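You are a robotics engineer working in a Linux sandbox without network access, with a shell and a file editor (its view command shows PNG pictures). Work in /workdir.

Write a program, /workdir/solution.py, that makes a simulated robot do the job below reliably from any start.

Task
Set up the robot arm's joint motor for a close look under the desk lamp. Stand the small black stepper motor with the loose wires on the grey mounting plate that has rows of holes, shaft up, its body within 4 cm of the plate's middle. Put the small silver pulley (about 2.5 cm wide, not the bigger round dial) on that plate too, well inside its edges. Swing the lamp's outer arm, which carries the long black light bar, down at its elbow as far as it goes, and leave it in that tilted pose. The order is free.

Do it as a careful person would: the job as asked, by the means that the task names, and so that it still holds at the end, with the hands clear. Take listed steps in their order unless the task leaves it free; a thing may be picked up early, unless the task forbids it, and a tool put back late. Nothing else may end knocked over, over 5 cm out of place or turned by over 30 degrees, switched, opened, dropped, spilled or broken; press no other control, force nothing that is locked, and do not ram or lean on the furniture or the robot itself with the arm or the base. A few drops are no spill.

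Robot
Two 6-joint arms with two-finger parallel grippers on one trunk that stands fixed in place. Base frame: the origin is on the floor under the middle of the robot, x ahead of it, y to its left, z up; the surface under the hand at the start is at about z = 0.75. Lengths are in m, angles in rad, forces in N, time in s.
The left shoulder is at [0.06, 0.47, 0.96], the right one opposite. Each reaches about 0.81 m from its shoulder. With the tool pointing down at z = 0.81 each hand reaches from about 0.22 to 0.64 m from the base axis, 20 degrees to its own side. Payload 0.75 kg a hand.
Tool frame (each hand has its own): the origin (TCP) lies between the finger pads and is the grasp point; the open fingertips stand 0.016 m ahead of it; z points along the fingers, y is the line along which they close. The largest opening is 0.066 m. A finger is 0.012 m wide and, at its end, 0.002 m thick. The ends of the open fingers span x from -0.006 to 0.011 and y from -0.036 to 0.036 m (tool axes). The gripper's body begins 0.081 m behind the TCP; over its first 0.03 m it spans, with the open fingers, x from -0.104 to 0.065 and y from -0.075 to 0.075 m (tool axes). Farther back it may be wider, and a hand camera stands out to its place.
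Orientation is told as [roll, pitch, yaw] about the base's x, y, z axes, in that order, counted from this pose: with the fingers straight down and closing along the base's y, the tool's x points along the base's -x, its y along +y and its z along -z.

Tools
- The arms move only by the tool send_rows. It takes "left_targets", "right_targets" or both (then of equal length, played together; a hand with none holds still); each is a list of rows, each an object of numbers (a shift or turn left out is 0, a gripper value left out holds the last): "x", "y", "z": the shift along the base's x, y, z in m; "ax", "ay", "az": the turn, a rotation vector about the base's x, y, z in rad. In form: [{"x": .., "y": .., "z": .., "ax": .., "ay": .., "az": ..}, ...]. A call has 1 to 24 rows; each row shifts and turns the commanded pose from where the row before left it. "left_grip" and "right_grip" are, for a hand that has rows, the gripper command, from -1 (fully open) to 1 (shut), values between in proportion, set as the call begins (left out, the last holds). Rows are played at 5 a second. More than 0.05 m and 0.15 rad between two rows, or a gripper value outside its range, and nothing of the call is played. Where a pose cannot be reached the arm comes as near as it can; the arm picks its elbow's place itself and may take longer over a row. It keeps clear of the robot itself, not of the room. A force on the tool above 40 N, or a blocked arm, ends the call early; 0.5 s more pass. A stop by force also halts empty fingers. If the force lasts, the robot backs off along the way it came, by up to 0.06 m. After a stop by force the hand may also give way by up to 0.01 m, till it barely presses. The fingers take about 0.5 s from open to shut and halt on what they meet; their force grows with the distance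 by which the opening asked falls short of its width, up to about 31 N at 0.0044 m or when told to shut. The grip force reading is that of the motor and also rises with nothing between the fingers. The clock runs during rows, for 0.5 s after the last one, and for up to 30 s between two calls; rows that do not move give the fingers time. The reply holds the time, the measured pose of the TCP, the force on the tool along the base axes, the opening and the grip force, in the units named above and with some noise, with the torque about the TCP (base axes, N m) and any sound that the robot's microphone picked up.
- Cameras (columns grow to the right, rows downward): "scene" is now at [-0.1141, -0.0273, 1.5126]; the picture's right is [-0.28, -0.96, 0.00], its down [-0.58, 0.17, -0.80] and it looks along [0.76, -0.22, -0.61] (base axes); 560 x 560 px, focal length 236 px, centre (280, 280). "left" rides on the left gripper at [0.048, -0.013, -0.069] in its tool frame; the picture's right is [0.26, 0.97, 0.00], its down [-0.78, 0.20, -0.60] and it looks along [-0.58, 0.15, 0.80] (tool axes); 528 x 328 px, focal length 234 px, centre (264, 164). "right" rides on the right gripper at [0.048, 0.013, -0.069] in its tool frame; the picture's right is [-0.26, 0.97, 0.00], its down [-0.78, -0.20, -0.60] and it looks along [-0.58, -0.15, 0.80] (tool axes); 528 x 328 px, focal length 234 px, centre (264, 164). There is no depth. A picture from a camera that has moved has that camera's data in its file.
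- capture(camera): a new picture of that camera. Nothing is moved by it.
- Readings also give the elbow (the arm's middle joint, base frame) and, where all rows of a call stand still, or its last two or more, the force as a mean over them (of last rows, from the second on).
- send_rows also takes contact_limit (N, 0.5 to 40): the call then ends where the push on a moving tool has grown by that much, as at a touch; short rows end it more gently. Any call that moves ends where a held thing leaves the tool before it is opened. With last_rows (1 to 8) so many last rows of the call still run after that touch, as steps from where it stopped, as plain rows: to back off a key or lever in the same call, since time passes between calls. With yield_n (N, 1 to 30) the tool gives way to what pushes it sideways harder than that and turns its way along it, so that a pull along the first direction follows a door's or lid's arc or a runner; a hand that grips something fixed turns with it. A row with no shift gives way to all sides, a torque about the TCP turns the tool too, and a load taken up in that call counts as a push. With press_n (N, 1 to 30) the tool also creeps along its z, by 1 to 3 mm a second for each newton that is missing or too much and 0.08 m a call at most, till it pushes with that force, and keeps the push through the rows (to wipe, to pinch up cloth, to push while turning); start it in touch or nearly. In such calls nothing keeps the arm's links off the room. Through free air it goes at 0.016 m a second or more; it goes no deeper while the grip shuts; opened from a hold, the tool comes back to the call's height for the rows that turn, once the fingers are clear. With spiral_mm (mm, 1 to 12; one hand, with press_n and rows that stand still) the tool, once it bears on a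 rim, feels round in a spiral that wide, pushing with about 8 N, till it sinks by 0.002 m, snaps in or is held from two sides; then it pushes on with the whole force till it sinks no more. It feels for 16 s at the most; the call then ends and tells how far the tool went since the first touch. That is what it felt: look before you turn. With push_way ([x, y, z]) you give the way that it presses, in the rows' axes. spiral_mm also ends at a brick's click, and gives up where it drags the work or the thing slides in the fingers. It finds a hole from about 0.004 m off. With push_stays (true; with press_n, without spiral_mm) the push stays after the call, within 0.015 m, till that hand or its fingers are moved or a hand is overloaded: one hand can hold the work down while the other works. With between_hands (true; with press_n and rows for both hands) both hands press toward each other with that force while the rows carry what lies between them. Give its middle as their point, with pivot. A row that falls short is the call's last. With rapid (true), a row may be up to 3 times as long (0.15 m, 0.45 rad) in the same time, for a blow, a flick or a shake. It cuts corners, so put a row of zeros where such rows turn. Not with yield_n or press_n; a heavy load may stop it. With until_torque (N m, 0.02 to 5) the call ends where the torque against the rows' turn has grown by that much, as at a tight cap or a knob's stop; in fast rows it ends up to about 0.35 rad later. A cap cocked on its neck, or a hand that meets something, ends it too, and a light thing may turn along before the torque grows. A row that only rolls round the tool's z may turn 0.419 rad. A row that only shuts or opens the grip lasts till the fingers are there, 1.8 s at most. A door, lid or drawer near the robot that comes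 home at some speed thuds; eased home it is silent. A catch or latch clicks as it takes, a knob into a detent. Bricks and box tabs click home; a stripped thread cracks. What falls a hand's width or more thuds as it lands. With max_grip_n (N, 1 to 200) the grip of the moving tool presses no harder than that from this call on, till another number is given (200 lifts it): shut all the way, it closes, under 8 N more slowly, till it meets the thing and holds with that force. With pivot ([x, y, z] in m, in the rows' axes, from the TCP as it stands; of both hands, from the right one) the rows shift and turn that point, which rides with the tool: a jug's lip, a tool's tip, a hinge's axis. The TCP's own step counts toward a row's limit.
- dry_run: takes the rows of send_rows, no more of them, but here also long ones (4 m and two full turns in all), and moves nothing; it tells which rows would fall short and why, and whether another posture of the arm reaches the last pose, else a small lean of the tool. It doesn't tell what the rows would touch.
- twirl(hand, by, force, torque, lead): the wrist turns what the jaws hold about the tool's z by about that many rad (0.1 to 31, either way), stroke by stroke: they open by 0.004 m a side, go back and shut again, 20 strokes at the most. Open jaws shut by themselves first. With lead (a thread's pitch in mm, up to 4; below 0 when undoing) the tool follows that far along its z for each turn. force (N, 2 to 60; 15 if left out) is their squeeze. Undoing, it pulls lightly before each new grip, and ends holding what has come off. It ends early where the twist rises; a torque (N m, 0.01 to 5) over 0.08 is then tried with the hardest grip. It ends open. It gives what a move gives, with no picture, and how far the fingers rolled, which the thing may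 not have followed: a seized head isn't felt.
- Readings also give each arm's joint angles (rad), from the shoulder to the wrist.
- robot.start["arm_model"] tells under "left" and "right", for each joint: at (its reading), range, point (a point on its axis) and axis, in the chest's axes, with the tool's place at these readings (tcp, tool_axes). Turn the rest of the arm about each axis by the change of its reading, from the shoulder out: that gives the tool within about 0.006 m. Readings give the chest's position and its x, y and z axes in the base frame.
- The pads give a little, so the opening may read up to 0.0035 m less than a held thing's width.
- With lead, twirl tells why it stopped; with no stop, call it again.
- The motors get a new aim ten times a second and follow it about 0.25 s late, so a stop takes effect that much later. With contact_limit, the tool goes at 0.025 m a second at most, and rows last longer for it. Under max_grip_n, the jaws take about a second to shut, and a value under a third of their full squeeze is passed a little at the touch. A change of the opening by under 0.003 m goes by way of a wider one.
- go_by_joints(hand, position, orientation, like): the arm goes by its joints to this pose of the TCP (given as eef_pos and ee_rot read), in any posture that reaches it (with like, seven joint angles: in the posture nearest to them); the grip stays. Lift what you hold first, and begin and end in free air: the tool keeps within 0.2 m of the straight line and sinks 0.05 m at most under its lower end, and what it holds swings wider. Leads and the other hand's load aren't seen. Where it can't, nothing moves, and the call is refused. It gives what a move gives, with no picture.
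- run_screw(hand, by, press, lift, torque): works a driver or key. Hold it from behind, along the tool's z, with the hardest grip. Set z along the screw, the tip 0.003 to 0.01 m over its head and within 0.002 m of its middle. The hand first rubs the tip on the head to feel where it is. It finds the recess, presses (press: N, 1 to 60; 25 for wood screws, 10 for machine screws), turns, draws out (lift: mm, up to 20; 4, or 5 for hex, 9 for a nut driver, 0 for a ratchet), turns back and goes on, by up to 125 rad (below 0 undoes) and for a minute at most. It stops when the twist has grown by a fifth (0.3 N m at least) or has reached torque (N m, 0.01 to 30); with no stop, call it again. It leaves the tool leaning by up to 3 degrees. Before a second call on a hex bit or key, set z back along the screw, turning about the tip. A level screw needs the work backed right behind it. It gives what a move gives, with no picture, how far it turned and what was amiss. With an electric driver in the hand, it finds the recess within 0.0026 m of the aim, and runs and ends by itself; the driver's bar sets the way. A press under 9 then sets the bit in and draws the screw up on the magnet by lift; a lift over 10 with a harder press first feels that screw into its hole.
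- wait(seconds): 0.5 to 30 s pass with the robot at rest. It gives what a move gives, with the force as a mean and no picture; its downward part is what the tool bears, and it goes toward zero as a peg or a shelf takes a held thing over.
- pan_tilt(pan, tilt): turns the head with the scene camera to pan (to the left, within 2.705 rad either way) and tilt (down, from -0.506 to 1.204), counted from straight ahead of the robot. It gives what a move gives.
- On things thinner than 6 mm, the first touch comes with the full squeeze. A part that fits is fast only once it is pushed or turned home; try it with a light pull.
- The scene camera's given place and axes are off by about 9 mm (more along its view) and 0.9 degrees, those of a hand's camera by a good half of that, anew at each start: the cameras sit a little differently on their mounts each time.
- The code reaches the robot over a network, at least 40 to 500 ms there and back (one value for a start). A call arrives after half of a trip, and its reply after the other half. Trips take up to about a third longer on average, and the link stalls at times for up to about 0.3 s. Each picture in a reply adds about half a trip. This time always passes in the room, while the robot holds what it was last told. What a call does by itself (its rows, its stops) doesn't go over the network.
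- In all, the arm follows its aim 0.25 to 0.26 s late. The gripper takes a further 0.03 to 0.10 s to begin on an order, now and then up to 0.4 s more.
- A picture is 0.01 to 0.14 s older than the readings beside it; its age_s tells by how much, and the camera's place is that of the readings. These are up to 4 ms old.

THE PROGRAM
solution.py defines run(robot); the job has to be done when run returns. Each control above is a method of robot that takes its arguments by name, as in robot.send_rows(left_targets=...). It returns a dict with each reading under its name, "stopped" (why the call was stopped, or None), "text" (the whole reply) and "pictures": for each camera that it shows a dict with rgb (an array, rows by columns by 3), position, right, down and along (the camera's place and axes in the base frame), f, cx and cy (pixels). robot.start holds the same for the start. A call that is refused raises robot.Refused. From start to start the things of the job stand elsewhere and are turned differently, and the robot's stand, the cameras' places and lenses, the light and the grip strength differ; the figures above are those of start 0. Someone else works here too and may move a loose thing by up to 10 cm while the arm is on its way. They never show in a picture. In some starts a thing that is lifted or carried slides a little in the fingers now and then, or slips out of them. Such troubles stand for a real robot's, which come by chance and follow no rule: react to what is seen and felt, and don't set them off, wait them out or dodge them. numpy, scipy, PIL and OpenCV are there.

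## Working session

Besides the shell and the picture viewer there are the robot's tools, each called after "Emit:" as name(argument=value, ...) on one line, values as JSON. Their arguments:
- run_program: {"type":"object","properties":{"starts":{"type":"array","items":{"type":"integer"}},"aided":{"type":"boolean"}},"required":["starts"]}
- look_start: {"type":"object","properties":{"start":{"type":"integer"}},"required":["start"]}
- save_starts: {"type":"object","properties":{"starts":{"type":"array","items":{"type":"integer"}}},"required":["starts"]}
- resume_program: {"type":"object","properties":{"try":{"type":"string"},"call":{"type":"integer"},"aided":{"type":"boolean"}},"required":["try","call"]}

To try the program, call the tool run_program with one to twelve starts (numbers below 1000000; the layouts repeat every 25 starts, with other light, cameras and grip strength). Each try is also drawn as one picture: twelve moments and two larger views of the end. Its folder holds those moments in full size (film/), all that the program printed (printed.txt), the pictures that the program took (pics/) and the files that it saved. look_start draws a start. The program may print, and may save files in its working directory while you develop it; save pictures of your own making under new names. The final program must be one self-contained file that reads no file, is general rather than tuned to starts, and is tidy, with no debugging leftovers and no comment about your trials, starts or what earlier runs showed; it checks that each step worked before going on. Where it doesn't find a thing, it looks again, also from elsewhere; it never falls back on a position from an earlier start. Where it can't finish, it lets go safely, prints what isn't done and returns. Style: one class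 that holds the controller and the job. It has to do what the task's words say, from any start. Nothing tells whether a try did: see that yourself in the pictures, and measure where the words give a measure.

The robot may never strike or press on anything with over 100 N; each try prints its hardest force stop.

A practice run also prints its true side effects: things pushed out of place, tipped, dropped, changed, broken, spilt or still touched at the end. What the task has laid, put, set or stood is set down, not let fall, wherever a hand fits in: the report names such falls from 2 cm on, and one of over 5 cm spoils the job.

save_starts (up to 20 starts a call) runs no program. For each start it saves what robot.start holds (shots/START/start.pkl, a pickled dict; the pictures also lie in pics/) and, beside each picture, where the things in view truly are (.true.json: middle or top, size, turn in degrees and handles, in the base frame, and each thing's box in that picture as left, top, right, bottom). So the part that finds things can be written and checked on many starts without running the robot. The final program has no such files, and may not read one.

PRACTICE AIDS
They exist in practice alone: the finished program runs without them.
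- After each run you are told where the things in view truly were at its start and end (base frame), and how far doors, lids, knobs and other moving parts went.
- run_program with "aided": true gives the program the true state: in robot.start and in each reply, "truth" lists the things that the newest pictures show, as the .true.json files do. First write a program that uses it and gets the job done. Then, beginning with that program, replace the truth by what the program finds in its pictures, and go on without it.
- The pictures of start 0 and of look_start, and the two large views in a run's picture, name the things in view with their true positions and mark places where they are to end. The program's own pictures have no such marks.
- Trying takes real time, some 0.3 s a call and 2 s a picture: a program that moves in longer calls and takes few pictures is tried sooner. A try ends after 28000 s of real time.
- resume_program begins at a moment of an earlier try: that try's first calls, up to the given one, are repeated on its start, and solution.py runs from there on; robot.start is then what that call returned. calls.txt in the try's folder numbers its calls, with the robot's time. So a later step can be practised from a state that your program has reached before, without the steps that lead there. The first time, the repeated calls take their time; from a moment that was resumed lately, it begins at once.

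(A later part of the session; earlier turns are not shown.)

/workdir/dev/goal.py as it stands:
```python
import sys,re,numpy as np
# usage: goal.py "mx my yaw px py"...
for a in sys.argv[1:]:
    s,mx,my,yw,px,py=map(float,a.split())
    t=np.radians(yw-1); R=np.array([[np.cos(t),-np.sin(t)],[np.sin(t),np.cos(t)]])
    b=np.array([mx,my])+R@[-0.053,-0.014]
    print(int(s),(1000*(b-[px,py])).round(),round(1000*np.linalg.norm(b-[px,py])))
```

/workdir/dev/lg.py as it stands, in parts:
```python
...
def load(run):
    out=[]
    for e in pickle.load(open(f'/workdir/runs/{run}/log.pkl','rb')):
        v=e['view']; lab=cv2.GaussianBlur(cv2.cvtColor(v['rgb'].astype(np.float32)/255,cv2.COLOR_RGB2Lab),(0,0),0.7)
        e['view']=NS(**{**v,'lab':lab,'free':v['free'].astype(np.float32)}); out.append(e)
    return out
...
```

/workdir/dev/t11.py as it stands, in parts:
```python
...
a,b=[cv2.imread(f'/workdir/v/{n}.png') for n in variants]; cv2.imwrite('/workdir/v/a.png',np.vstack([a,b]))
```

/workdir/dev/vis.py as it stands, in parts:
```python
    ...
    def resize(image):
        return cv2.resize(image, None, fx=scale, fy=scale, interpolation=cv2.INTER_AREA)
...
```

Emit:
run_program(starts=[312,313,314,315,316,317,318,319,320,321,322,323])

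```text
start 312: the program ran to its end; ended at 217 s after 142 calls; force stops 0; side effects: none; picture: runs/030_start312/film.png
truly, at the start (base frame, m): stepper motor middle [0.462, -0.043, 0.766], turned -85.0 degrees; mounting plate top [0.626, -0.097, 0.766], turned -90.0 degrees; large pulley middle [0.367, -0.134, 0.757], turned -170.0 degrees; lamp head middle [0.559, -0.298, 1.253], turned to -25.0 degrees (shut -25.0, open 25.0); bolt middle [0.3, -0.62, 0.759], turned -10.0 degrees; nut middle [0.375, -0.615, 0.754], turned -90.0 degrees; bolt middle [0.29, -0.655, 0.759], turned 7.0 degrees; steel parts dish middle [0.36, 0.66, 0.771], turned -90.0 degrees; nut middle [0.385, -0.645, 0.754], turned -70.0 degrees
truly, at the end (base frame, m): stepper motor middle [0.671, -0.063, 0.782], turned 35.0 degrees; mounting plate top [0.626, -0.097, 0.766], turned -90.0 degrees; large pulley middle [0.597, -0.202, 0.773], turned 172.0 degrees; lamp head middle [0.633, -0.298, 1.104], turned to 25.0 degrees (shut -25.0, open 25.0); bolt middle [0.3, -0.62, 0.759], turned -10.0 degrees; bolt middle [0.29, -0.655, 0.759], turned 7.0 degrees; nut middle [0.375, -0.615, 0.754], turned -90.0 degrees; nut middle [0.385, -0.645, 0.754], turned -70.0 degrees; washer middle [0.42, -0.62, 0.751], turned -90.0 degrees; steel parts dish middle [0.36, 0.66, 0.771], turned -90.0 degrees; washer middle [0.44, -0.65, 0.751], turned -90.0 degrees; motor test jig middle [0.385, -0.76, 0.78], turned -90.0 degrees; test disc middle [0.385, -0.8, 0.822], turned to -0.0 degrees (shut 0.0, open 360.0); supply lead middle [0.57, -0.631, 0.753]; supply lead middle [0.612, -0.616, 0.753]
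truly, parts that move: lamp head turns from -25 (shut) to 25 (open) degrees: -25 at the start, -25 to 25 on the way, 25 at the end; kitchen scale tare button slides from 0 (shut) to 2 (open) mm: -0 at the start, -0 to -0 on the way, -0 at the end; test disc turns from 0 (shut) to 360 (open) degrees: -0 at the start, -0 to -0 on the way, -0 at the end; left arrow key slides from 0 (shut) to 4 (open) mm: -0 at the start, -0 to -0 on the way, -0 at the end; down arrow key slides from 0 (shut) to 4 (open) mm: -0 at the start, -0 to -0 on the way, -0 at the end; motor shaft turns from 0 (shut) to 360 (open) degrees: 0 at the start, 0 to 0 on the way, 0 at the end; system key slides from 0 (shut) to 4 (open) mm: -0 at the start, -0 to -0 on the way, -0 at the end; right alt key slides from 0 (shut) to 4 (open) mm: -0 at the start, -0 to -0 on the way, -0 at the end
Done.

start 313: the program ran to its end; ended at 224 s after 160 calls; force stops 0; side effects: none; picture: runs/030_start313/film.png
truly, at the start (base frame, m): stepper motor middle [0.416, 0.065, 0.766], turned -8.0 degrees; mounting plate top [0.626, -0.097, 0.766], turned -90.0 degrees; large pulley middle [0.297, -0.174, 0.757], turned 95.0 degrees; lamp head middle [0.559, -0.298, 1.253], turned to -25.0 degrees (shut -25.0, open 25.0); bolt middle [0.3, -0.62, 0.759], turned -10.0 degrees; nut middle [0.375, -0.615, 0.754], turned -90.0 degrees; run switch middle [0.367, -0.711, 0.794], turned to -22.0 degrees (shut -22.0, open 22.0); bolt middle [0.29, -0.655, 0.759], turned 7.0 degrees; steel parts dish middle [0.36, 0.66, 0.771], turned -90.0 degrees; nut middle [0.385, -0.645, 0.754], turned -70.0 degrees
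truly, at the end (base frame, m): stepper motor middle [0.676, -0.067, 0.782], turned 34.0 degrees; mounting plate top [0.626, -0.097, 0.766], turned -90.0 degrees; large pulley middle [0.596, -0.185, 0.773], turned 81.0 degrees; lamp head middle [0.633, -0.298, 1.104], turned to 25.0 degrees (shut -25.0, open 25.0); bolt middle [0.3, -0.62, 0.759], turned -10.0 degrees; nut middle [0.375, -0.615, 0.754], turned -90.0 degrees; bolt middle [0.29, -0.655, 0.759], turned 7.0 degrees; washer middle [0.42, -0.62, 0.751], turned -90.0 degrees; washer middle [0.44, -0.65, 0.751], turned -90.0 degrees; motor test jig middle [0.385, -0.76, 0.78], turned -90.0 degrees; test disc middle [0.385, -0.8, 0.822], turned to -0.0 degrees (shut 0.0, open 360.0); supply lead middle [0.57, -0.631, 0.753]; supply lead middle [0.612, -0.616, 0.753]
truly, parts that move: lamp head turns from -25 (shut) to 25 (open) degrees: -25 at the start, -25 to 25 on the way, 25 at the end; run switch turns from -22 (shut) to 22 (open) degrees: -22 at the start, -22 to -22 on the way, -22 at the end; kitchen scale tare button slides from 0 (shut) to 2 (open) mm: -0 at the start, -0 to -0 on the way, -0 at the end; test disc turns from 0 (shut) to 360 (open) degrees: -0 at the start, -0 to -0 on the way, -0 at the end; motor shaft turns from 0 (shut) to 360 (open) degrees: 0 at the start, 0 to 0 on the way, 0 at the end; right ctrl key slides from 0 (shut) to 4 (open) mm: -0 at the start, -0 to -0 on the way, -0 at the end; left arrow key slides from 0 (shut) to 4 (open) mm: -0 at the start, -0 to -0 on the way, -0 at the end; down arrow key slides from 0 (shut) to 4 (open) mm: -0 at the start, -0 to -0 on the way, -0 at the end
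Done.

start 314: the program ran to its end; ended at 208 s after 172 calls; force stops 0; side effects: none; picture: runs/030_start314/film.png
truly, at the start (base frame, m): stepper motor middle [0.323, 0.122, 0.766], turned -91.0 degrees; mounting plate top [0.626, -0.097, 0.766], turned -90.0 degrees; large pulley middle [0.417, -0.316, 0.757], turned -11.0 degrees; lamp head middle [0.559, -0.298, 1.253], turned to -25.0 degrees (shut -25.0, open 25.0); bolt middle [0.3, -0.62, 0.759], turned -10.0 degrees; nut middle [0.375, -0.615, 0.754], turned -90.0 degrees; steel parts dish middle [0.36, 0.66, 0.771], turned -90.0 degrees; bolt middle [0.29, -0.655, 0.759], turned 7.0 degrees; nut middle [0.385, -0.645, 0.754], turned -70.0 degrees
truly, at the end (base frame, m): stepper motor middle [0.659, -0.054, 0.782], turned 37.0 degrees; mounting plate top [0.626, -0.097, 0.766], turned -90.0 degrees; large pulley middle [0.609, -0.178, 0.773], turned -5.0 degrees; lamp head middle [0.633, -0.298, 1.104], turned to 25.0 degrees (shut -25.0, open 25.0); bolt middle [0.3, -0.62, 0.759], turned -10.0 degrees; bolt middle [0.29, -0.655, 0.759], turned 7.0 degrees; nut middle [0.375, -0.615, 0.754], turned -90.0 degrees; washer middle [0.42, -0.62, 0.751], turned -90.0 degrees; steel parts dish middle [0.36, 0.66, 0.771], turned -90.0 degrees; washer middle [0.44, -0.65, 0.751], turned -90.0 degrees; motor test jig middle [0.385, -0.76, 0.78], turned -90.0 degrees; test disc middle [0.385, -0.8, 0.822], turned to -0.0 degrees (shut 0.0, open 360.0); supply lead middle [0.57, -0.631, 0.753]; supply lead middle [0.612, -0.616, 0.753]
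truly, parts that move: lamp head turns from -25 (shut) to 25 (open) degrees: -25 at the start, -25 to 25 on the way, 25 at the end; kitchen scale tare button slides from 0 (shut) to 2 (open) mm: -0 at the start, -0 to -0 on the way, -0 at the end; test disc turns from 0 (shut) to 360 (open) degrees: -0 at the start, -0 to -0 on the way, -0 at the end; upper door latch turns from 0 (shut) to 90 (open) degrees: 0 at the start, 0 to 0 on the way, 0 at the end; right arrow key slides from 0 (shut) to 4 (open) mm: -0 at the start, -0 to -0 on the way, -0 at the end; down arrow key slides from 0 (shut) to 4 (open) mm: -0 at the start, -0 to -0 on the way, -0 at the end; left arrow key slides from 0 (shut) to 4 (open) mm: -0 at the start, -0 to -0 on the way, -0 at the end; right ctrl key slides from 0 (shut) to 4 (open) mm: -0 at the start, -0 to -0 on the way, -0 at the end
Done.

start 315: the program ran to its end; ended at 186 s after 149 calls; force stops 0; side effects: none; picture: runs/030_start315/film.png
truly, at the start (base frame, m): stepper motor middle [0.361, 0.102, 0.766], turned 154.0 degrees; mounting plate top [0.676, -0.147, 0.766], turned -90.0 degrees; large pulley middle [0.533, -0.332, 0.757], turned -15.0 degrees; lamp head middle [0.609, -0.348, 1.253], turned to -25.0 degrees (shut -25.0, open 25.0); steel parts dish middle [0.41, 0.61, 0.771], turned -90.0 degrees; bolt middle [0.35, -0.67, 0.759], turned -10.0 degrees
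truly, at the end (base frame, m): stepper motor middle [0.705, -0.106, 0.782], turned 30.0 degrees; mounting plate top [0.676, -0.147, 0.766], turned -90.0 degrees; large pulley middle [0.641, -0.24, 0.773], turned -15.0 degrees; lamp head middle [0.683, -0.348, 1.104], turned to 25.0 degrees (shut -25.0, open 25.0); bolt middle [0.35, -0.67, 0.759], turned -10.0 degrees; steel parts dish middle [0.41, 0.61, 0.771], turned -90.0 degrees; bolt middle [0.34, -0.705, 0.759], turned 7.0 degrees; nut middle [0.425, -0.665, 0.754], turned -90.0 degrees; nut middle [0.435, -0.695, 0.754], turned -70.0 degrees; washer middle [0.47, -0.67, 0.751], turned -90.0 degrees; washer middle [0.49, -0.7, 0.751], turned -90.0 degrees; motor test jig middle [0.435, -0.81, 0.78], turned -90.0 degrees; test disc middle [0.435, -0.85, 0.822], turned to -0.0 degrees (shut 0.0, open 360.0); kitchen scale middle [0.42, 0.81, 0.759], turned -90.0 degrees; supply lead middle [0.62, -0.681, 0.753]
truly, parts that move: lamp head turns from -25 (shut) to 25 (open) degrees: -25 at the start, -25 to 25 on the way, 25 at the end; kitchen scale tare button slides from 0 (shut) to 2 (open) mm: -0 at the start, -0 to -0 on the way, -0 at the end; test disc turns from 0 (shut) to 360 (open) degrees: -0 at the start, -0 to -0 on the way, -0 at the end; right arrow key slides from 0 (shut) to 4 (open) mm: -0 at the start, -0 to -0 on the way, -0 at the end; down arrow key slides from 0 (shut) to 4 (open) mm: -0 at the start, -0 to -0 on the way, -0 at the end; left arrow key slides from 0 (shut) to 4 (open) mm: -0 at the start, -0 to -0 on the way, -0 at the end; up arrow key slides from 0 (shut) to 4 (open) mm: -0 at the start, -0 to -0 on the way, -0 at the end; lower door latch turns from 0 (shut) to 90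 (open) degrees: -0 at the start, -0 to -0 on the way, -0 at the end
Done.

start 316: the program ran to its end; ended at 191 s after 154 calls; force stops 0; side effects: none; picture: runs/030_start316/film.png
truly, at the start (base frame, m): stepper motor middle [0.378, 0.142, 0.766], turned -36.0 degrees; mounting plate top [0.576, -0.097, 0.766], turned -90.0 degrees; large pulley middle [0.286, -0.281, 0.757], turned -159.0 degrees; lamp head middle [0.509, -0.298, 1.253], turned to -25.0 degrees (shut -25.0, open 25.0); nut middle [0.325, -0.615, 0.754], turned -90.0 degrees; bolt middle [0.25, -0.62, 0.759], turned -10.0 degrees; run switch middle [0.317, -0.711, 0.794], turned to -22.0 degrees (shut -22.0, open 22.0); steel parts dish middle [0.31, 0.66, 0.771], turned -90.0 degrees; washer middle [0.37, -0.62, 0.751], turned -90.0 degrees; upper door latch middle [0.679, -0.465, 0.934], turned to 0.0 degrees (shut 0.0, open 90.0); nut middle [0.335, -0.645, 0.754], turned -70.0 degrees; bolt middle [0.24, -0.655, 0.759], turned 7.0 degrees
truly, at the end (base frame, m): stepper motor middle [0.611, -0.061, 0.782], turned 35.0 degrees; mounting plate top [0.576, -0.097, 0.766], turned -90.0 degrees; large pulley middle [0.571, -0.204, 0.773], turned -176.0 degrees; lamp head middle [0.583, -0.298, 1.104], turned to 25.0 degrees (shut -25.0, open 25.0); bolt middle [0.25, -0.62, 0.759], turned -10.0 degrees; nut middle [0.325, -0.615, 0.754], turned -90.0 degrees; bolt middle [0.24, -0.655, 0.759], turned 7.0 degrees; nut middle [0.335, -0.645, 0.754], turned -70.0 degrees; washer middle [0.37, -0.62, 0.751], turned -90.0 degrees; run switch middle [0.317, -0.711, 0.794], turned to -22.0 degrees (shut -22.0, open 22.0); steel parts dish middle [0.31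, 0.66, 0.771], turned -90.0 degrees; washer middle [0.39, -0.65, 0.751], turned -90.0 degrees; motor test jig middle [0.335, -0.76, 0.78], turned -90.0 degrees; test disc middle [0.335, -0.8, 0.822], turned to -0.0 degrees (shut 0.0, open 360.0); supply lead middle [0.52, -0.631, 0.753]; supply lead middle [0.562, -0.616, 0.753]
truly, parts that move: lamp head turns from -25 (shut) to 25 (open) degrees: -25 at the start, -25 to 25 on the way, 25 at the end; run switch turns from -22 (shut) to 22 (open) degrees: -22 at the start, -22 to -22 on the way, -22 at the end; upper door latch turns from 0 (shut) to 90 (open) degrees: 0 at the start, 0 to 0 on the way, 0 at the end; kitchen scale tare button slides from 0 (shut) to 2 (open) mm: -0 at the start, -0 to -0 on the way, -0 at the end; motor shaft turns from 0 (shut) to 360 (open) degrees: 0 at the start, 0 to 0 on the way, -0 at the end; test disc turns from 0 (shut) to 360 (open) degrees: -0 at the start, -0 to -0 on the way, -0 at the end; computer power button slides from 0 (shut) to 2 (open) mm: -0 at the start, -0 to -0 on the way, -0 at the end; lower door latch turns from 0 (shut) to 90 (open) degrees: -0 at the start, -0 to -0 on the way, -0 at the end
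Done.

start 317: the program ran to its end; ended at 229 s after 168 calls; force stops 0; side effects: none; picture: runs/030_start317/film.png
truly, at the start (base frame, m): stepper motor middle [0.415, 0.042, 0.766], turned 153.0 degrees; mounting plate top [0.626, -0.197, 0.766], turned -90.0 degrees; large pulley middle [0.404, -0.308, 0.757], turned -134.0 degrees; lamp head middle [0.559, -0.398, 1.253], turned to -25.0 degrees (shut -25.0, open 25.0); steel parts dish middle [0.36, 0.56, 0.771], turned -90.0 degrees
truly, at the end (base frame, m): stepper motor middle [0.662, -0.174, 0.782], turned 27.0 degrees; mounting plate top [0.626, -0.197, 0.766], turned -90.0 degrees; large pulley middle [0.608, -0.271, 0.773], turned -153.0 degrees; lamp head middle [0.633, -0.398, 1.104], turned to 25.0 degrees (shut -25.0, open 25.0); steel parts dish middle [0.36, 0.56, 0.771], turned -90.0 degrees; bolt middle [0.3, -0.72, 0.759], turned -10.0 degrees; nut middle [0.375, -0.715, 0.754], turned -90.0 degrees; bolt middle [0.29, -0.755, 0.759], turned 7.0 degrees; nut middle [0.385, -0.745, 0.754], turned -70.0 degrees; run switch middle [0.367, -0.811, 0.794], turned to -22.0 degrees (shut -22.0, open 22.0); motor test jig middle [0.385, -0.86, 0.78], turned -90.0 degrees; supply lead middle [0.57, -0.731, 0.753]; test disc middle [0.385, -0.9, 0.822], turned to -0.0 degrees (shut 0.0, open 360.0)
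truly, parts that move: lamp head turns from -25 (shut) to 25 (open) degrees: -25 at the start, -25 to 25 on the way, 25 at the end; kitchen scale tare button slides from 0 (shut) to 2 (open) mm: -0 at the start, -0 to -0 on the way, -0 at the end; run switch turns from -22 (shut) to 22 (open) degrees: -22 at the start, -22 to -22 on the way, -22 at the end; motor shaft turns from 0 (shut) to 360 (open) degrees: 0 at the start, 0 to 0 on the way, 0 at the end; left arrow key slides from 0 (shut) to 4 (open) mm: -0 at the start, -0 to -0 on the way, -0 at the end; right ctrl key slides from 0 (shut) to 4 (open) mm: -0 at the start, -0 to -0 on the way, -0 at the end; down arrow key slides from 0 (shut) to 4 (open) mm: -0 at the start, -0 to -0 on the way, -0 at the end; menu key slides from 0 (shut) to 4 (open) mm: -0 at the start, -0 to -0 on the way, -0 at the end
Done.

start 318: the program ran to its end; ended at 216 s after 152 calls; force stops 1, the hardest at 40 N; side effects: none; picture: runs/030_start318/film.png
truly, at the start (base frame, m): stepper motor middle [0.336, 0.027, 0.766], turned -96.0 degrees; mounting plate top [0.676, -0.147, 0.766], turned -90.0 degrees; large pulley middle [0.411, -0.214, 0.757], turned 34.0 degrees; lamp head middle [0.609, -0.348, 1.253], turned to -25.0 degrees (shut -25.0, open 25.0); steel parts dish middle [0.41, 0.61, 0.771], turned -90.0 degrees; bolt middle [0.35, -0.67, 0.759], turned -10.0 degrees
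truly, at the end (base frame, m): stepper motor middle [0.707, -0.107, 0.782], turned 32.0 degrees; mounting plate top [0.676, -0.147, 0.766], turned -90.0 degrees; large pulley middle [0.664, -0.234, 0.773], turned 11.0 degrees; lamp head middle [0.683, -0.348, 1.104], turned to 25.0 degrees (shut -25.0, open 25.0); bolt middle [0.35, -0.67, 0.759], turned -10.0 degrees; steel parts dish middle [0.41, 0.61, 0.771], turned -90.0 degrees; bolt middle [0.34, -0.705, 0.759], turned 7.0 degrees; nut middle [0.425, -0.665, 0.754], turned -90.0 degrees; washer middle [0.47, -0.67, 0.751], turned -90.0 degrees; washer middle [0.49, -0.7, 0.751], turned -90.0 degrees; motor test jig middle [0.435, -0.81, 0.78], turned -90.0 degrees; test disc middle [0.435, -0.85, 0.822], turned to -0.0 degrees (shut 0.0, open 360.0); kitchen scale middle [0.42, 0.81, 0.759], turned -90.0 degrees; supply lead middle [0.62, -0.681, 0.753]
truly, parts that move: lamp head turns from -25 (shut) to 25 (open) degrees: -25 at the start, -25 to 25 on the way, 25 at the end; kitchen scale tare button slides from 0 (shut) to 2 (open) mm: -0 at the start, -0 to -0 on the way, -0 at the end; test disc turns from 0 (shut) to 360 (open) degrees: -0 at the start, -0 to -0 on the way, -0 at the end; down arrow key slides from 0 (shut) to 4 (open) mm: -0 at the start, -0 to -0 on the way, -0 at the end; right arrow key slides from 0 (shut) to 4 (open) mm: -0 at the start, -0 to -0 on the way, -0 at the end; right ctrl key slides from 0 (shut) to 4 (open) mm: -0 at the start, -0 to -0 on the way, -0 at the end; menu key slides from 0 (shut) to 4 (open) mm: -0 at the start, -0 to -0 on the way, -0 at the end; left arrow key slides from 0 (shut) to 4 (open) mm: -0 at the start, -0 to -0 on the way, -0 at the end
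Done.

start 319: the program ran to its end; ended at 195 s after 144 calls; force stops 0; side effects: none; picture: runs/030_start319/film.png
truly, at the start (base frame, m): stepper motor middle [0.428, 0.082, 0.766], turned 110.0 degrees; mounting plate top [0.626, -0.097, 0.766], turned -90.0 degrees; large pulley middle [0.477, -0.221, 0.757], turned 157.0 degrees; lamp head middle [0.559, -0.298, 1.253], turned to -25.0 degrees (shut -25.0, open 25.0); bolt middle [0.3, -0.62, 0.759], turned -10.0 degrees; nut middle [0.375, -0.615, 0.754], turned -90.0 degrees; bolt middle [0.29, -0.655, 0.759], turned 7.0 degrees; steel parts dish middle [0.36, 0.66, 0.771], turned -90.0 degrees; nut middle [0.385, -0.645, 0.754], turned -70.0 degrees
truly, at the end (base frame, m): stepper motor middle [0.664, -0.06, 0.782], turned 32.0 degrees; mounting plate top [0.626, -0.097, 0.766], turned -90.0 degrees; large pulley middle [0.574, -0.179, 0.773], turned -173.0 degrees; lamp head middle [0.633, -0.298, 1.104], turned to 25.0 degrees (shut -25.0, open 25.0); bolt middle [0.3, -0.62, 0.759], turned -10.0 degrees; bolt middle [0.29, -0.655, 0.759], turned 7.0 degrees; nut middle [0.375, -0.615, 0.754], turned -90.0 degrees; nut middle [0.385, -0.645, 0.754], turned -70.0 degrees; steel parts dish middle [0.36, 0.66, 0.771], turned -90.0 degrees; washer middle [0.42, -0.62, 0.751], turned -90.0 degrees; washer middle [0.44, -0.65, 0.751], turned -90.0 degrees; motor test jig middle [0.385, -0.76, 0.78], turned -90.0 degrees; test disc middle [0.385, -0.8, 0.822], turned to -0.0 degrees (shut 0.0, open 360.0); supply lead middle [0.57, -0.631, 0.753]; supply lead middle [0.612, -0.616, 0.753]; crumpled tissue middle [0.628, 0.347, 0.764]
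truly, parts that move: lamp head turns from -25 (shut) to 25 (open) degrees: -25 at the start, -25 to 25 on the way, 25 at the end; kitchen scale tare button slides from 0 (shut) to 2 (open) mm: -0 at the start, -0 to -0 on the way, -0 at the end; test disc turns from 0 (shut) to 360 (open) degrees: -0 at the start, -0 to -0 on the way, -0 at the end; upper door latch turns from 0 (shut) to 90 (open) degrees: 0 at the start, 0 to 0 on the way, 0 at the end; right shift key slides from 0 (shut) to 4 (open) mm: -0 at the start, -0 to -0 on the way, -0 at the end; space key slides from 0 (shut) to 4 (open) mm: -0 at the start, -0 to -0 on the way, -0 at the end; down arrow key slides from 0 (shut) to 4 (open) mm: -0 at the start, -0 to -0 on the way, -0 at the end; left arrow key slides from 0 (shut) to 4 (open) mm: -0 at the start, -0 to -0 on the way, -0 at the end
Done.

start 320: the program ran to its end; ended at 186 s after 152 calls; force stops 0; side effects: none; picture: runs/030_start320/film.png
truly, at the start (base frame, m): stepper motor middle [0.427, 0.212, 0.766], turned 26.0 degrees; mounting plate top [0.626, -0.097, 0.766], turned -90.0 degrees; large pulley middle [0.466, -0.165, 0.757], turned -20.0 degrees; lamp head middle [0.559, -0.298, 1.253], turned to -25.0 degrees (shut -25.0, open 25.0); bolt middle [0.3, -0.62, 0.759], turned -10.0 degrees; nut middle [0.375, -0.615, 0.754], turned -90.0 degrees; bolt middle [0.29, -0.655, 0.759], turned 7.0 degrees; steel parts dish middle [0.36, 0.66, 0.771], turned -90.0 degrees; nut middle [0.385, -0.645, 0.754], turned -70.0 degrees; washer middle [0.42, -0.62, 0.751], turned -90.0 degrees
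truly, at the end (base frame, m): stepper motor middle [0.659, -0.048, 0.782], turned 36.0 degrees; mounting plate top [0.626, -0.097, 0.766], turned -90.0 degrees; large pulley middle [0.599, -0.19, 0.773], turned -37.0 degrees; lamp head middle [0.633, -0.298, 1.104], turned to 25.0 degrees (shut -25.0, open 25.0); bolt middle [0.3, -0.62, 0.759], turned -10.0 degrees; bolt middle [0.29, -0.655, 0.759], turned 7.0 degrees; nut middle [0.375, -0.615, 0.754], turned -90.0 degrees; nut middle [0.385, -0.645, 0.754], turned -70.0 degrees; washer middle [0.42, -0.62, 0.751], turned -90.0 degrees; steel parts dish middle [0.36, 0.66, 0.771], turned -90.0 degrees; washer middle [0.44, -0.65, 0.751], turned -90.0 degrees; motor test jig middle [0.385, -0.76, 0.78], turned -90.0 degrees; test disc middle [0.385, -0.8, 0.822], turned to -0.0 degrees (shut 0.0, open 360.0); supply lead middle [0.57, -0.631, 0.753]; supply lead middle [0.612, -0.616, 0.753]; kitchen scale middle [0.37, 0.86, 0.759], turned -90.0 degrees
truly, parts that move: lamp head turns from -25 (shut) to 25 (open) degrees: -25 at the start, -25 to 25 on the way, 25 at the end; kitchen scale tare button slides from 0 (shut) to 2 (open) mm: -0 at the start, -0 to -0 on the way, -0 at the end; motor shaft turns from 0 (shut) to 360 (open) degrees: 0 at the start, 0 to 0 on the way, 0 at the end; test disc turns from 0 (shut) to 360 (open) degrees: -0 at the start, -0 to -0 on the way, -0 at the end; right arrow key slides from 0 (shut) to 4 (open) mm: -0 at the start, -0 to -0 on the way, -0 at the end; right shift key slides from 0 (shut) to 4 (open) mm: -0 at the start, -0 to -0 on the way, -0 at the end; space key slides from 0 (shut) to 4 (open) mm: -0 at the start, -0 to -0 on the way, -0 at the end; letter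 b key slides from 0 (shut) to 4 (open) mm: -0 at the start, -0 to -0 on the way, -0 at the end
Done.

start 321: the program ran to its end; ended at 186 s after 156 calls; force stops 0; side effects: none; picture: runs/030_start321/film.png
truly, at the start (base frame, m): stepper motor middle [0.441, 0.002, 0.766], turned -71.0 degrees; mounting plate top [0.626, -0.097, 0.766], turned -90.0 degrees; large pulley middle [0.299, -0.157, 0.757], turned -90.0 degrees; lamp head middle [0.559, -0.298, 1.253], turned to -25.0 degrees (shut -25.0, open 25.0); bolt middle [0.3, -0.62, 0.759], turned -10.0 degrees; nut middle [0.375, -0.615, 0.754], turned -90.0 degrees; bolt middle [0.29, -0.655, 0.759], turned 7.0 degrees; steel parts dish middle [0.36, 0.66, 0.771], turned -90.0 degrees; nut middle [0.385, -0.645, 0.754], turned -70.0 degrees; washer middle [0.42, -0.62, 0.751], turned -90.0 degrees
truly, at the end (base frame, m): stepper motor middle [0.647, -0.036, 0.782], turned 41.0 degrees; mounting plate top [0.626, -0.097, 0.766], turned -90.0 degrees; large pulley middle [0.584, -0.165, 0.773], turned -98.0 degrees; lamp head middle [0.633, -0.298, 1.104], turned to 25.0 degrees (shut -25.0, open 25.0); bolt middle [0.3, -0.62, 0.759], turned -10.0 degrees; bolt middle [0.29, -0.655, 0.759], turned 7.0 degrees; nut middle [0.375, -0.615, 0.754], turned -90.0 degrees; nut middle [0.385, -0.645, 0.754], turned -70.0 degrees; run switch middle [0.367, -0.711, 0.794], turned to -22.0 degrees (shut -22.0, open 22.0); washer middle [0.42, -0.62, 0.751], turned -90.0 degrees; washer middle [0.44, -0.65, 0.751], turned -90.0 degrees; motor test jig middle [0.385, -0.76, 0.78], turned -90.0 degrees; test disc middle [0.385, -0.8, 0.822], turned to -0.0 degrees (shut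 0.0, open 360.0); supply lead middle [0.57, -0.631, 0.753]; supply lead middle [0.612, -0.616, 0.753]
truly, parts that move: lamp head turns from -25 (shut) to 25 (open) degrees: -25 at the start, -25 to 25 on the way, 25 at the end; kitchen scale tare button slides from 0 (shut) to 2 (open) mm: -0 at the start, -0 to -0 on the way, -0 at the end; test disc turns from 0 (shut) to 360 (open) degrees: -0 at the start, -0 to -0 on the way, -0 at the end; motor shaft turns from 0 (shut) to 360 (open) degrees: 0 at the start, 0 to 0 on the way, -0 at the end; right ctrl key slides from 0 (shut) to 4 (open) mm: -0 at the start, -0 to -0 on the way, -0 at the end; right shift key slides from 0 (shut) to 4 (open) mm: -0 at the start, -0 to -0 on the way, -0 at the end; left arrow key slides from 0 (shut) to 4 (open) mm: -0 at the start, -0 to -0 on the way, -0 at the end; down arrow key slides from 0 (shut) to 4 (open) mm: -0 at the start, -0 to -0 on the way, -0 at the end
Done.

start 322: the program ran to its end; ended at 204 s after 153 calls; force stops 0; side effects: none; picture: runs/030_start322/film.png
truly, at the start (base frame, m): stepper motor middle [0.427, 0.219, 0.766], turned 56.0 degrees; mounting plate top [0.626, -0.097, 0.766], turned -90.0 degrees; large pulley middle [0.433, -0.204, 0.757], turned 177.0 degrees; lamp head middle [0.559, -0.298, 1.253], turned to -25.0 degrees (shut -25.0, open 25.0); bolt middle [0.3, -0.62, 0.759], turned -10.0 degrees; nut middle [0.375, -0.615, 0.754], turned -90.0 degrees; bolt middle [0.29, -0.655, 0.759], turned 7.0 degrees; steel parts dish middle [0.36, 0.66, 0.771], turned -90.0 degrees; nut middle [0.385, -0.645, 0.754], turned -70.0 degrees; washer middle [0.42, -0.62, 0.751], turned -90.0 degrees
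truly, at the end (base frame, m): stepper motor middle [0.65, -0.05, 0.782], turned 37.0 degrees; mounting plate top [0.626, -0.097, 0.766], turned -90.0 degrees; large pulley middle [0.606, -0.184, 0.773], turned 161.0 degrees; lamp head middle [0.633, -0.298, 1.104], turned to 25.0 degrees (shut -25.0, open 25.0); bolt middle [0.3, -0.62, 0.759], turned -10.0 degrees; bolt middle [0.29, -0.655, 0.759], turned 7.0 degrees; nut middle [0.375, -0.615, 0.754], turned -90.0 degrees; nut middle [0.385, -0.645, 0.754], turned -70.0 degrees; washer middle [0.42, -0.62, 0.751], turned -90.0 degrees; steel parts dish middle [0.36, 0.66, 0.771], turned -90.0 degrees; washer middle [0.44, -0.65, 0.751], turned -90.0 degrees; motor test jig middle [0.385, -0.76, 0.78], turned -90.0 degrees; test disc middle [0.385, -0.8, 0.822], turned to -0.0 degrees (shut 0.0, open 360.0); supply lead middle [0.57, -0.631, 0.753]; supply lead middle [0.612, -0.616, 0.753]; crumpled tissue middle [0.628, 0.347, 0.764]
truly, parts that move: lamp head turns from -25 (shut) to 25 (open) degrees: -25 at the start, -25 to 25 on the way, 25 at the end; kitchen scale tare button slides from 0 (shut) to 2 (open) mm: -0 at the start, -0 to -0 on the way, -0 at the end; motor shaft turns from 0 (shut) to 360 (open) degrees: 0 at the start, 0 to 0 on the way, -0 at the end; test disc turns from 0 (shut) to 360 (open) degrees: -0 at the start, -0 to -0 on the way, -0 at the end; right shift key slides from 0 (shut) to 4 (open) mm: -0 at the start, -0 to -0 on the way, -0 at the end; space key slides from 0 (shut) to 4 (open) mm: -0 at the start, -0 to -0 on the way, -0 at the end; left arrow key slides from 0 (shut) to 4 (open) mm: -0 at the start, -0 to -0 on the way, -0 at the end; down arrow key slides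 from 0 (shut) to 4 (open) mm: -0 at the start, -0 to -0 on the way, -0 at the end
Done.

start 323: the program ran to its end; ended at 190 s after 150 calls; force stops 0; side effects: none; picture: runs/030_start323/film.png
truly, at the start (base frame, m): stepper motor middle [0.353, -0.076, 0.766], turned -52.0 degrees; mounting plate top [0.626, -0.097, 0.766], turned -90.0 degrees; large pulley middle [0.334, -0.268, 0.757], turned 49.0 degrees; lamp head middle [0.559, -0.298, 1.253], turned to -25.0 degrees (shut -25.0, open 25.0); bolt middle [0.3, -0.62, 0.759], turned -10.0 degrees; nut middle [0.375, -0.615, 0.754], turned -90.0 degrees; steel parts dish middle [0.36, 0.66, 0.771], turned -90.0 degrees; bolt middle [0.29, -0.655, 0.759], turned 7.0 degrees
truly, at the end (base frame, m): stepper motor middle [0.662, -0.068, 0.782], turned 29.0 degrees; mounting plate top [0.626, -0.097, 0.766], turned -90.0 degrees; large pulley middle [0.607, -0.171, 0.773], turned 35.0 degrees; lamp head middle [0.633, -0.298, 1.104], turned to 25.0 degrees (shut -25.0, open 25.0); bolt middle [0.3, -0.62, 0.759], turned -10.0 degrees; nut middle [0.375, -0.615, 0.754], turned -90.0 degrees; bolt middle [0.29, -0.655, 0.759], turned 7.0 degrees; washer middle [0.42, -0.62, 0.751], turned -90.0 degrees; washer middle [0.44, -0.65, 0.751], turned -90.0 degrees; motor test jig middle [0.385, -0.76, 0.78], turned -90.0 degrees; test disc middle [0.385, -0.8, 0.822], turned to -0.0 degrees (shut 0.0, open 360.0); supply lead middle [0.57, -0.631, 0.753]; supply lead middle [0.612, -0.616, 0.753]; crumpled tissue middle [0.628, 0.347, 0.764]
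truly, parts that move: lamp head turns from -25 (shut) to 25 (open) degrees: -25 at the start, -25 to 25 on the way, 25 at the end; kitchen scale tare button slides from 0 (shut) to 2 (open) mm: -0 at the start, -0 to -0 on the way, -0 at the end; test disc turns from 0 (shut) to 360 (open) degrees: -0 at the start, -0 to -0 on the way, -0 at the end; down arrow key slides from 0 (shut) to 4 (open) mm: -0 at the start, -0 to -0 on the way, -0 at the end; left arrow key slides from 0 (shut) to 4 (open) mm: -0 at the start, -0 to -0 on the way, -0 at the end; right alt key slides from 0 (shut) to 4 (open) mm: -0 at the start, -0 to -0 on the way, -0 at the end; right shift key slides from 0 (shut) to 4 (open) mm: -0 at the start, -0 to -0 on the way, -0 at the end; enter key slides from 0 (shut) to 4 (open) mm: -0 at the start, -0 to -0 on the way, -0 at the end
Done.
```

```bash
cd /workdir && python dev/goal.py "312 .671 -.063 35 .626 -.097" "313 .676 -.067 34 .626 -.097" "314 .659 -.054 37 .626 -.097" "315 .705 -.106 30 .676 -.147" "316 .611 -.061 35 .576 -.097" "317 .662 -.174 27 .626 -.197" "318 .707 -.107 32 .676 -.147" "319 .664 -.06 32 .626 -.097" "320 .659 -.048 36 .626 -.097" "321 .647 -.036 41 .626 -.097" "322 .65 -.05 37 .626 -.097" "323 .662 -.068 29 .626 -.097" | tr '\n' ';'; echo
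cat > dev/seq.py <<'E'
import sys,glob,json,cv2,numpy as np
ims=[]
for d in sorted(glob.glob(f'/workdir/runs/{sys.argv[1]}_start*')):
    F=[f for f in sorted(glob.glob(d+'/pics/*.png')) if not f.split('/')[-1].startswith('000')]
    s='';last=None
    for f in F:
        n=int(f.split('/')[-1][:3]); c=f.split('_')[-1][0]
        z=json.load(open(f[:-4]+'.json'))['position'][2]
        s+=(' ' if last and n-last>9 else '')+('|' if c=='s' else c.upper() if z>0.945 else c); last=n
    print(d[-3:],s)
    h=[f for f in F if 'right' in f][-1]; im=cv2.resize(cv2.imread(h),(396,246)); cv2.putText(im,d[-3:],(5,20),0,0.6,(0,255,0),2); ims.append(im)
cv2.imwrite('/workdir/v/a.png',np.vstack([np.hstack(ims[i:i+3]) for i in range(0,12,3)]))
E
python dev/seq.py 030
```

```text
312 [ 9. -7.] 11;313 [ 13. -11.] 17;314 [-2.  1.] 2;315 [-11.   3.] 11;316 [-1. -5.] 5;317 [ -5. -13.] 14;318 [-7.  1.] 7;319 [-0. -2.] 2;320 [-2.  7.] 8;321 [-11.  16.] 19;322 [-11.   5.] 12;323 [-4. -8.] 9;
312 |Rrrrrrrrr R|Rllllllll Lrrrrrrrrrr R| |||
313 |Rrrrrrrrrr R|LlllllLlllllll Lrrrrrrrrrr R| |||
314 |Rrrrrrrrrr R|LlllllLllllllll Lrrrrrrrrrr R| |||
315 |Rrrrrrrrr R|Llllllll Lrrrrrrrrrr R| |||
316 |Rrrrrrrrrr R|Llllllll Lrrrrrrrrr R| |||
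317 |RrrRrrrrrrrrr R|Lllllllll Lrrrrrrrrrr R| |||
318 |Rrrrrrrrrr R|Llllllll Lrrrrrrrrrrr R| |||
319 |Rrrrrrrr R|Lllllllll Lrrrrrrrrrr R| |||
320 |Rrrrrrrrr R|Llllllll Lrrrrrrrrrr R| |||
321 |RrrRrrrrrrrr R|Llllllll Lrrrrrrrrr R| |||
322 |RrrRrrrrrrrr R|Llllllll Lrrrrrrrrr R| |||
323 |Rrrrrrrrrr R|Rrrrrrrr Lrrrrrrrrrr R| |||
```

View /workdir/v/a.png

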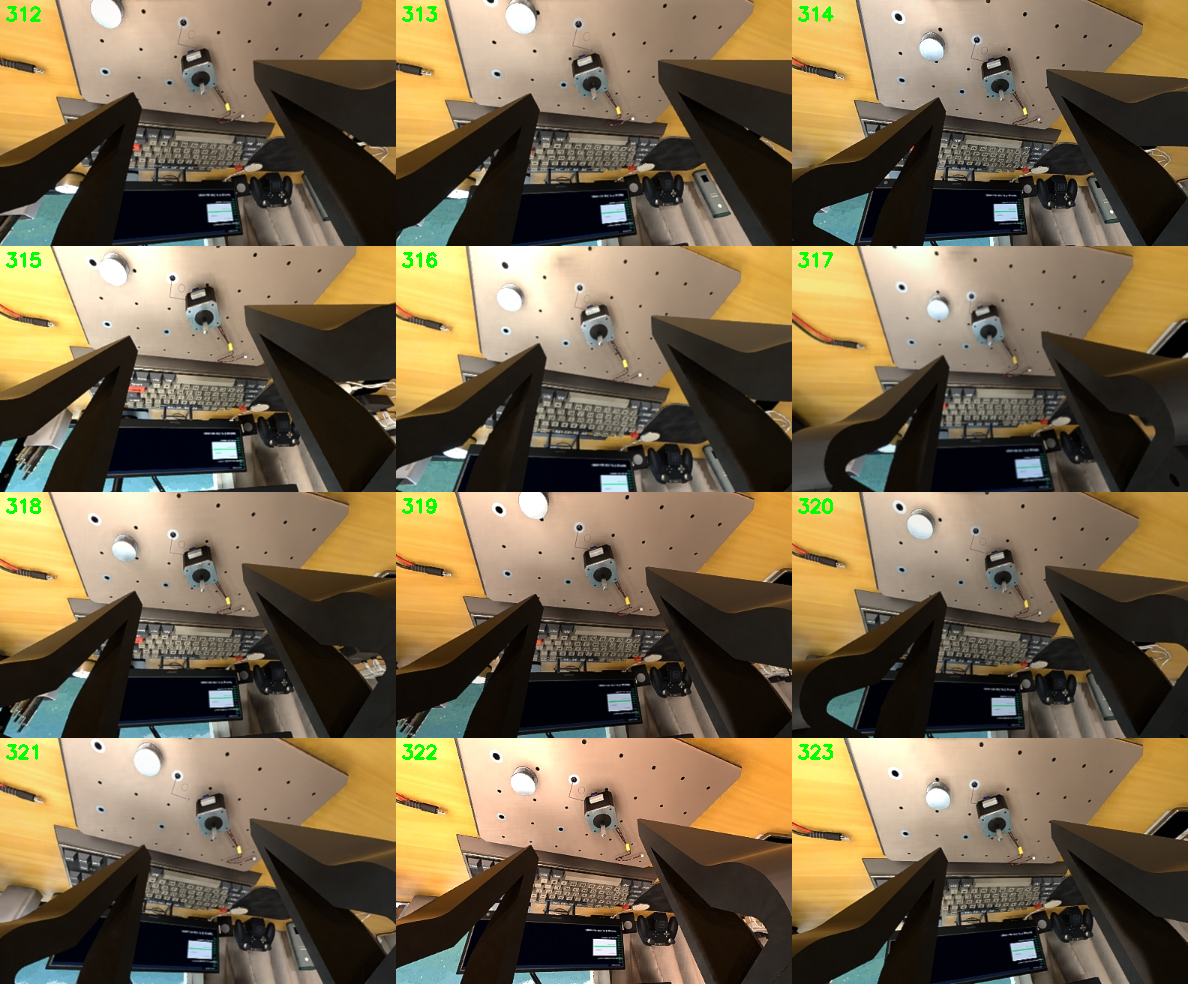

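```bash
cd /workdir && python - <<'E'
import glob,cv2,numpy as np
rows=[]
for s in (313,314):
    F=[f for f in sorted(glob.glob(f'runs/030_start{s}/pics/*_left.png')) if '/000' not in f]
    ims=[]
    for f in (F[0],F[4],F[5],F[6]):
        im=cv2.resize(cv2.imread(f),(352,219)); cv2.putText(im,f'{s} '+f.split('/')[-1][:3],(5,20),0,0.6,(0,255,0),2); ims.append(im)
    rows.append(np.hstack(ims))
for s in (317,321,322):
    F=[f for f in sorted(glob.glob(f'runs/030_start{s}/pics/*_right.png')) if '/000' not in f]
    ims=[]
    for f in F[:4]:
        im=cv2.resize(cv2.imread(f),(352,219)); cv2.putText(im,f'{s} '+f.split('/')[-1][:3],(5,20),0,0.6,(0,255,0),2); ims.append(im)
    rows.append(np.hstack(ims))
cv2.imwrite('v/a.png',np.vstack(rows))
E
sed -n 52,66p runs/030_start313/calls.txt | tr '\n' ';'; echo; sed -n 54,70p runs/030_start314/calls.txt | tr '\n' ';'
```

```text
52 68.2 s send_rows;53 68.4 s capture;54 70.0 s send_rows;55 70.2 s capture;56 72.2 s send_rows;57 73.6 s send_rows;58 75.1 s send_rows;59 77.0 s send_rows;60 77.3 s dry_run;61 79.2 s send_rows;62 79.4 s capture;63 83.2 s dry_run;64 84.6 s send_rows;65 86.7 s send_rows;66 86.9 s capture;
54 58.8 s capture;55 60.1 s send_rows;56 60.2 s capture;57 61.4 s send_rows;58 61.5 s capture;59 63.4 s send_rows;60 64.5 s send_rows;61 65.9 s send_rows;62 67.7 s send_rows;63 67.7 s dry_run;64 69.5 s send_rows;65 69.6 s capture;66 73.3 s dry_run;67 74.5 s send_rows;68 76.5 s send_rows;69 76.5 s capture;70 78.6 s send_rows;
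```

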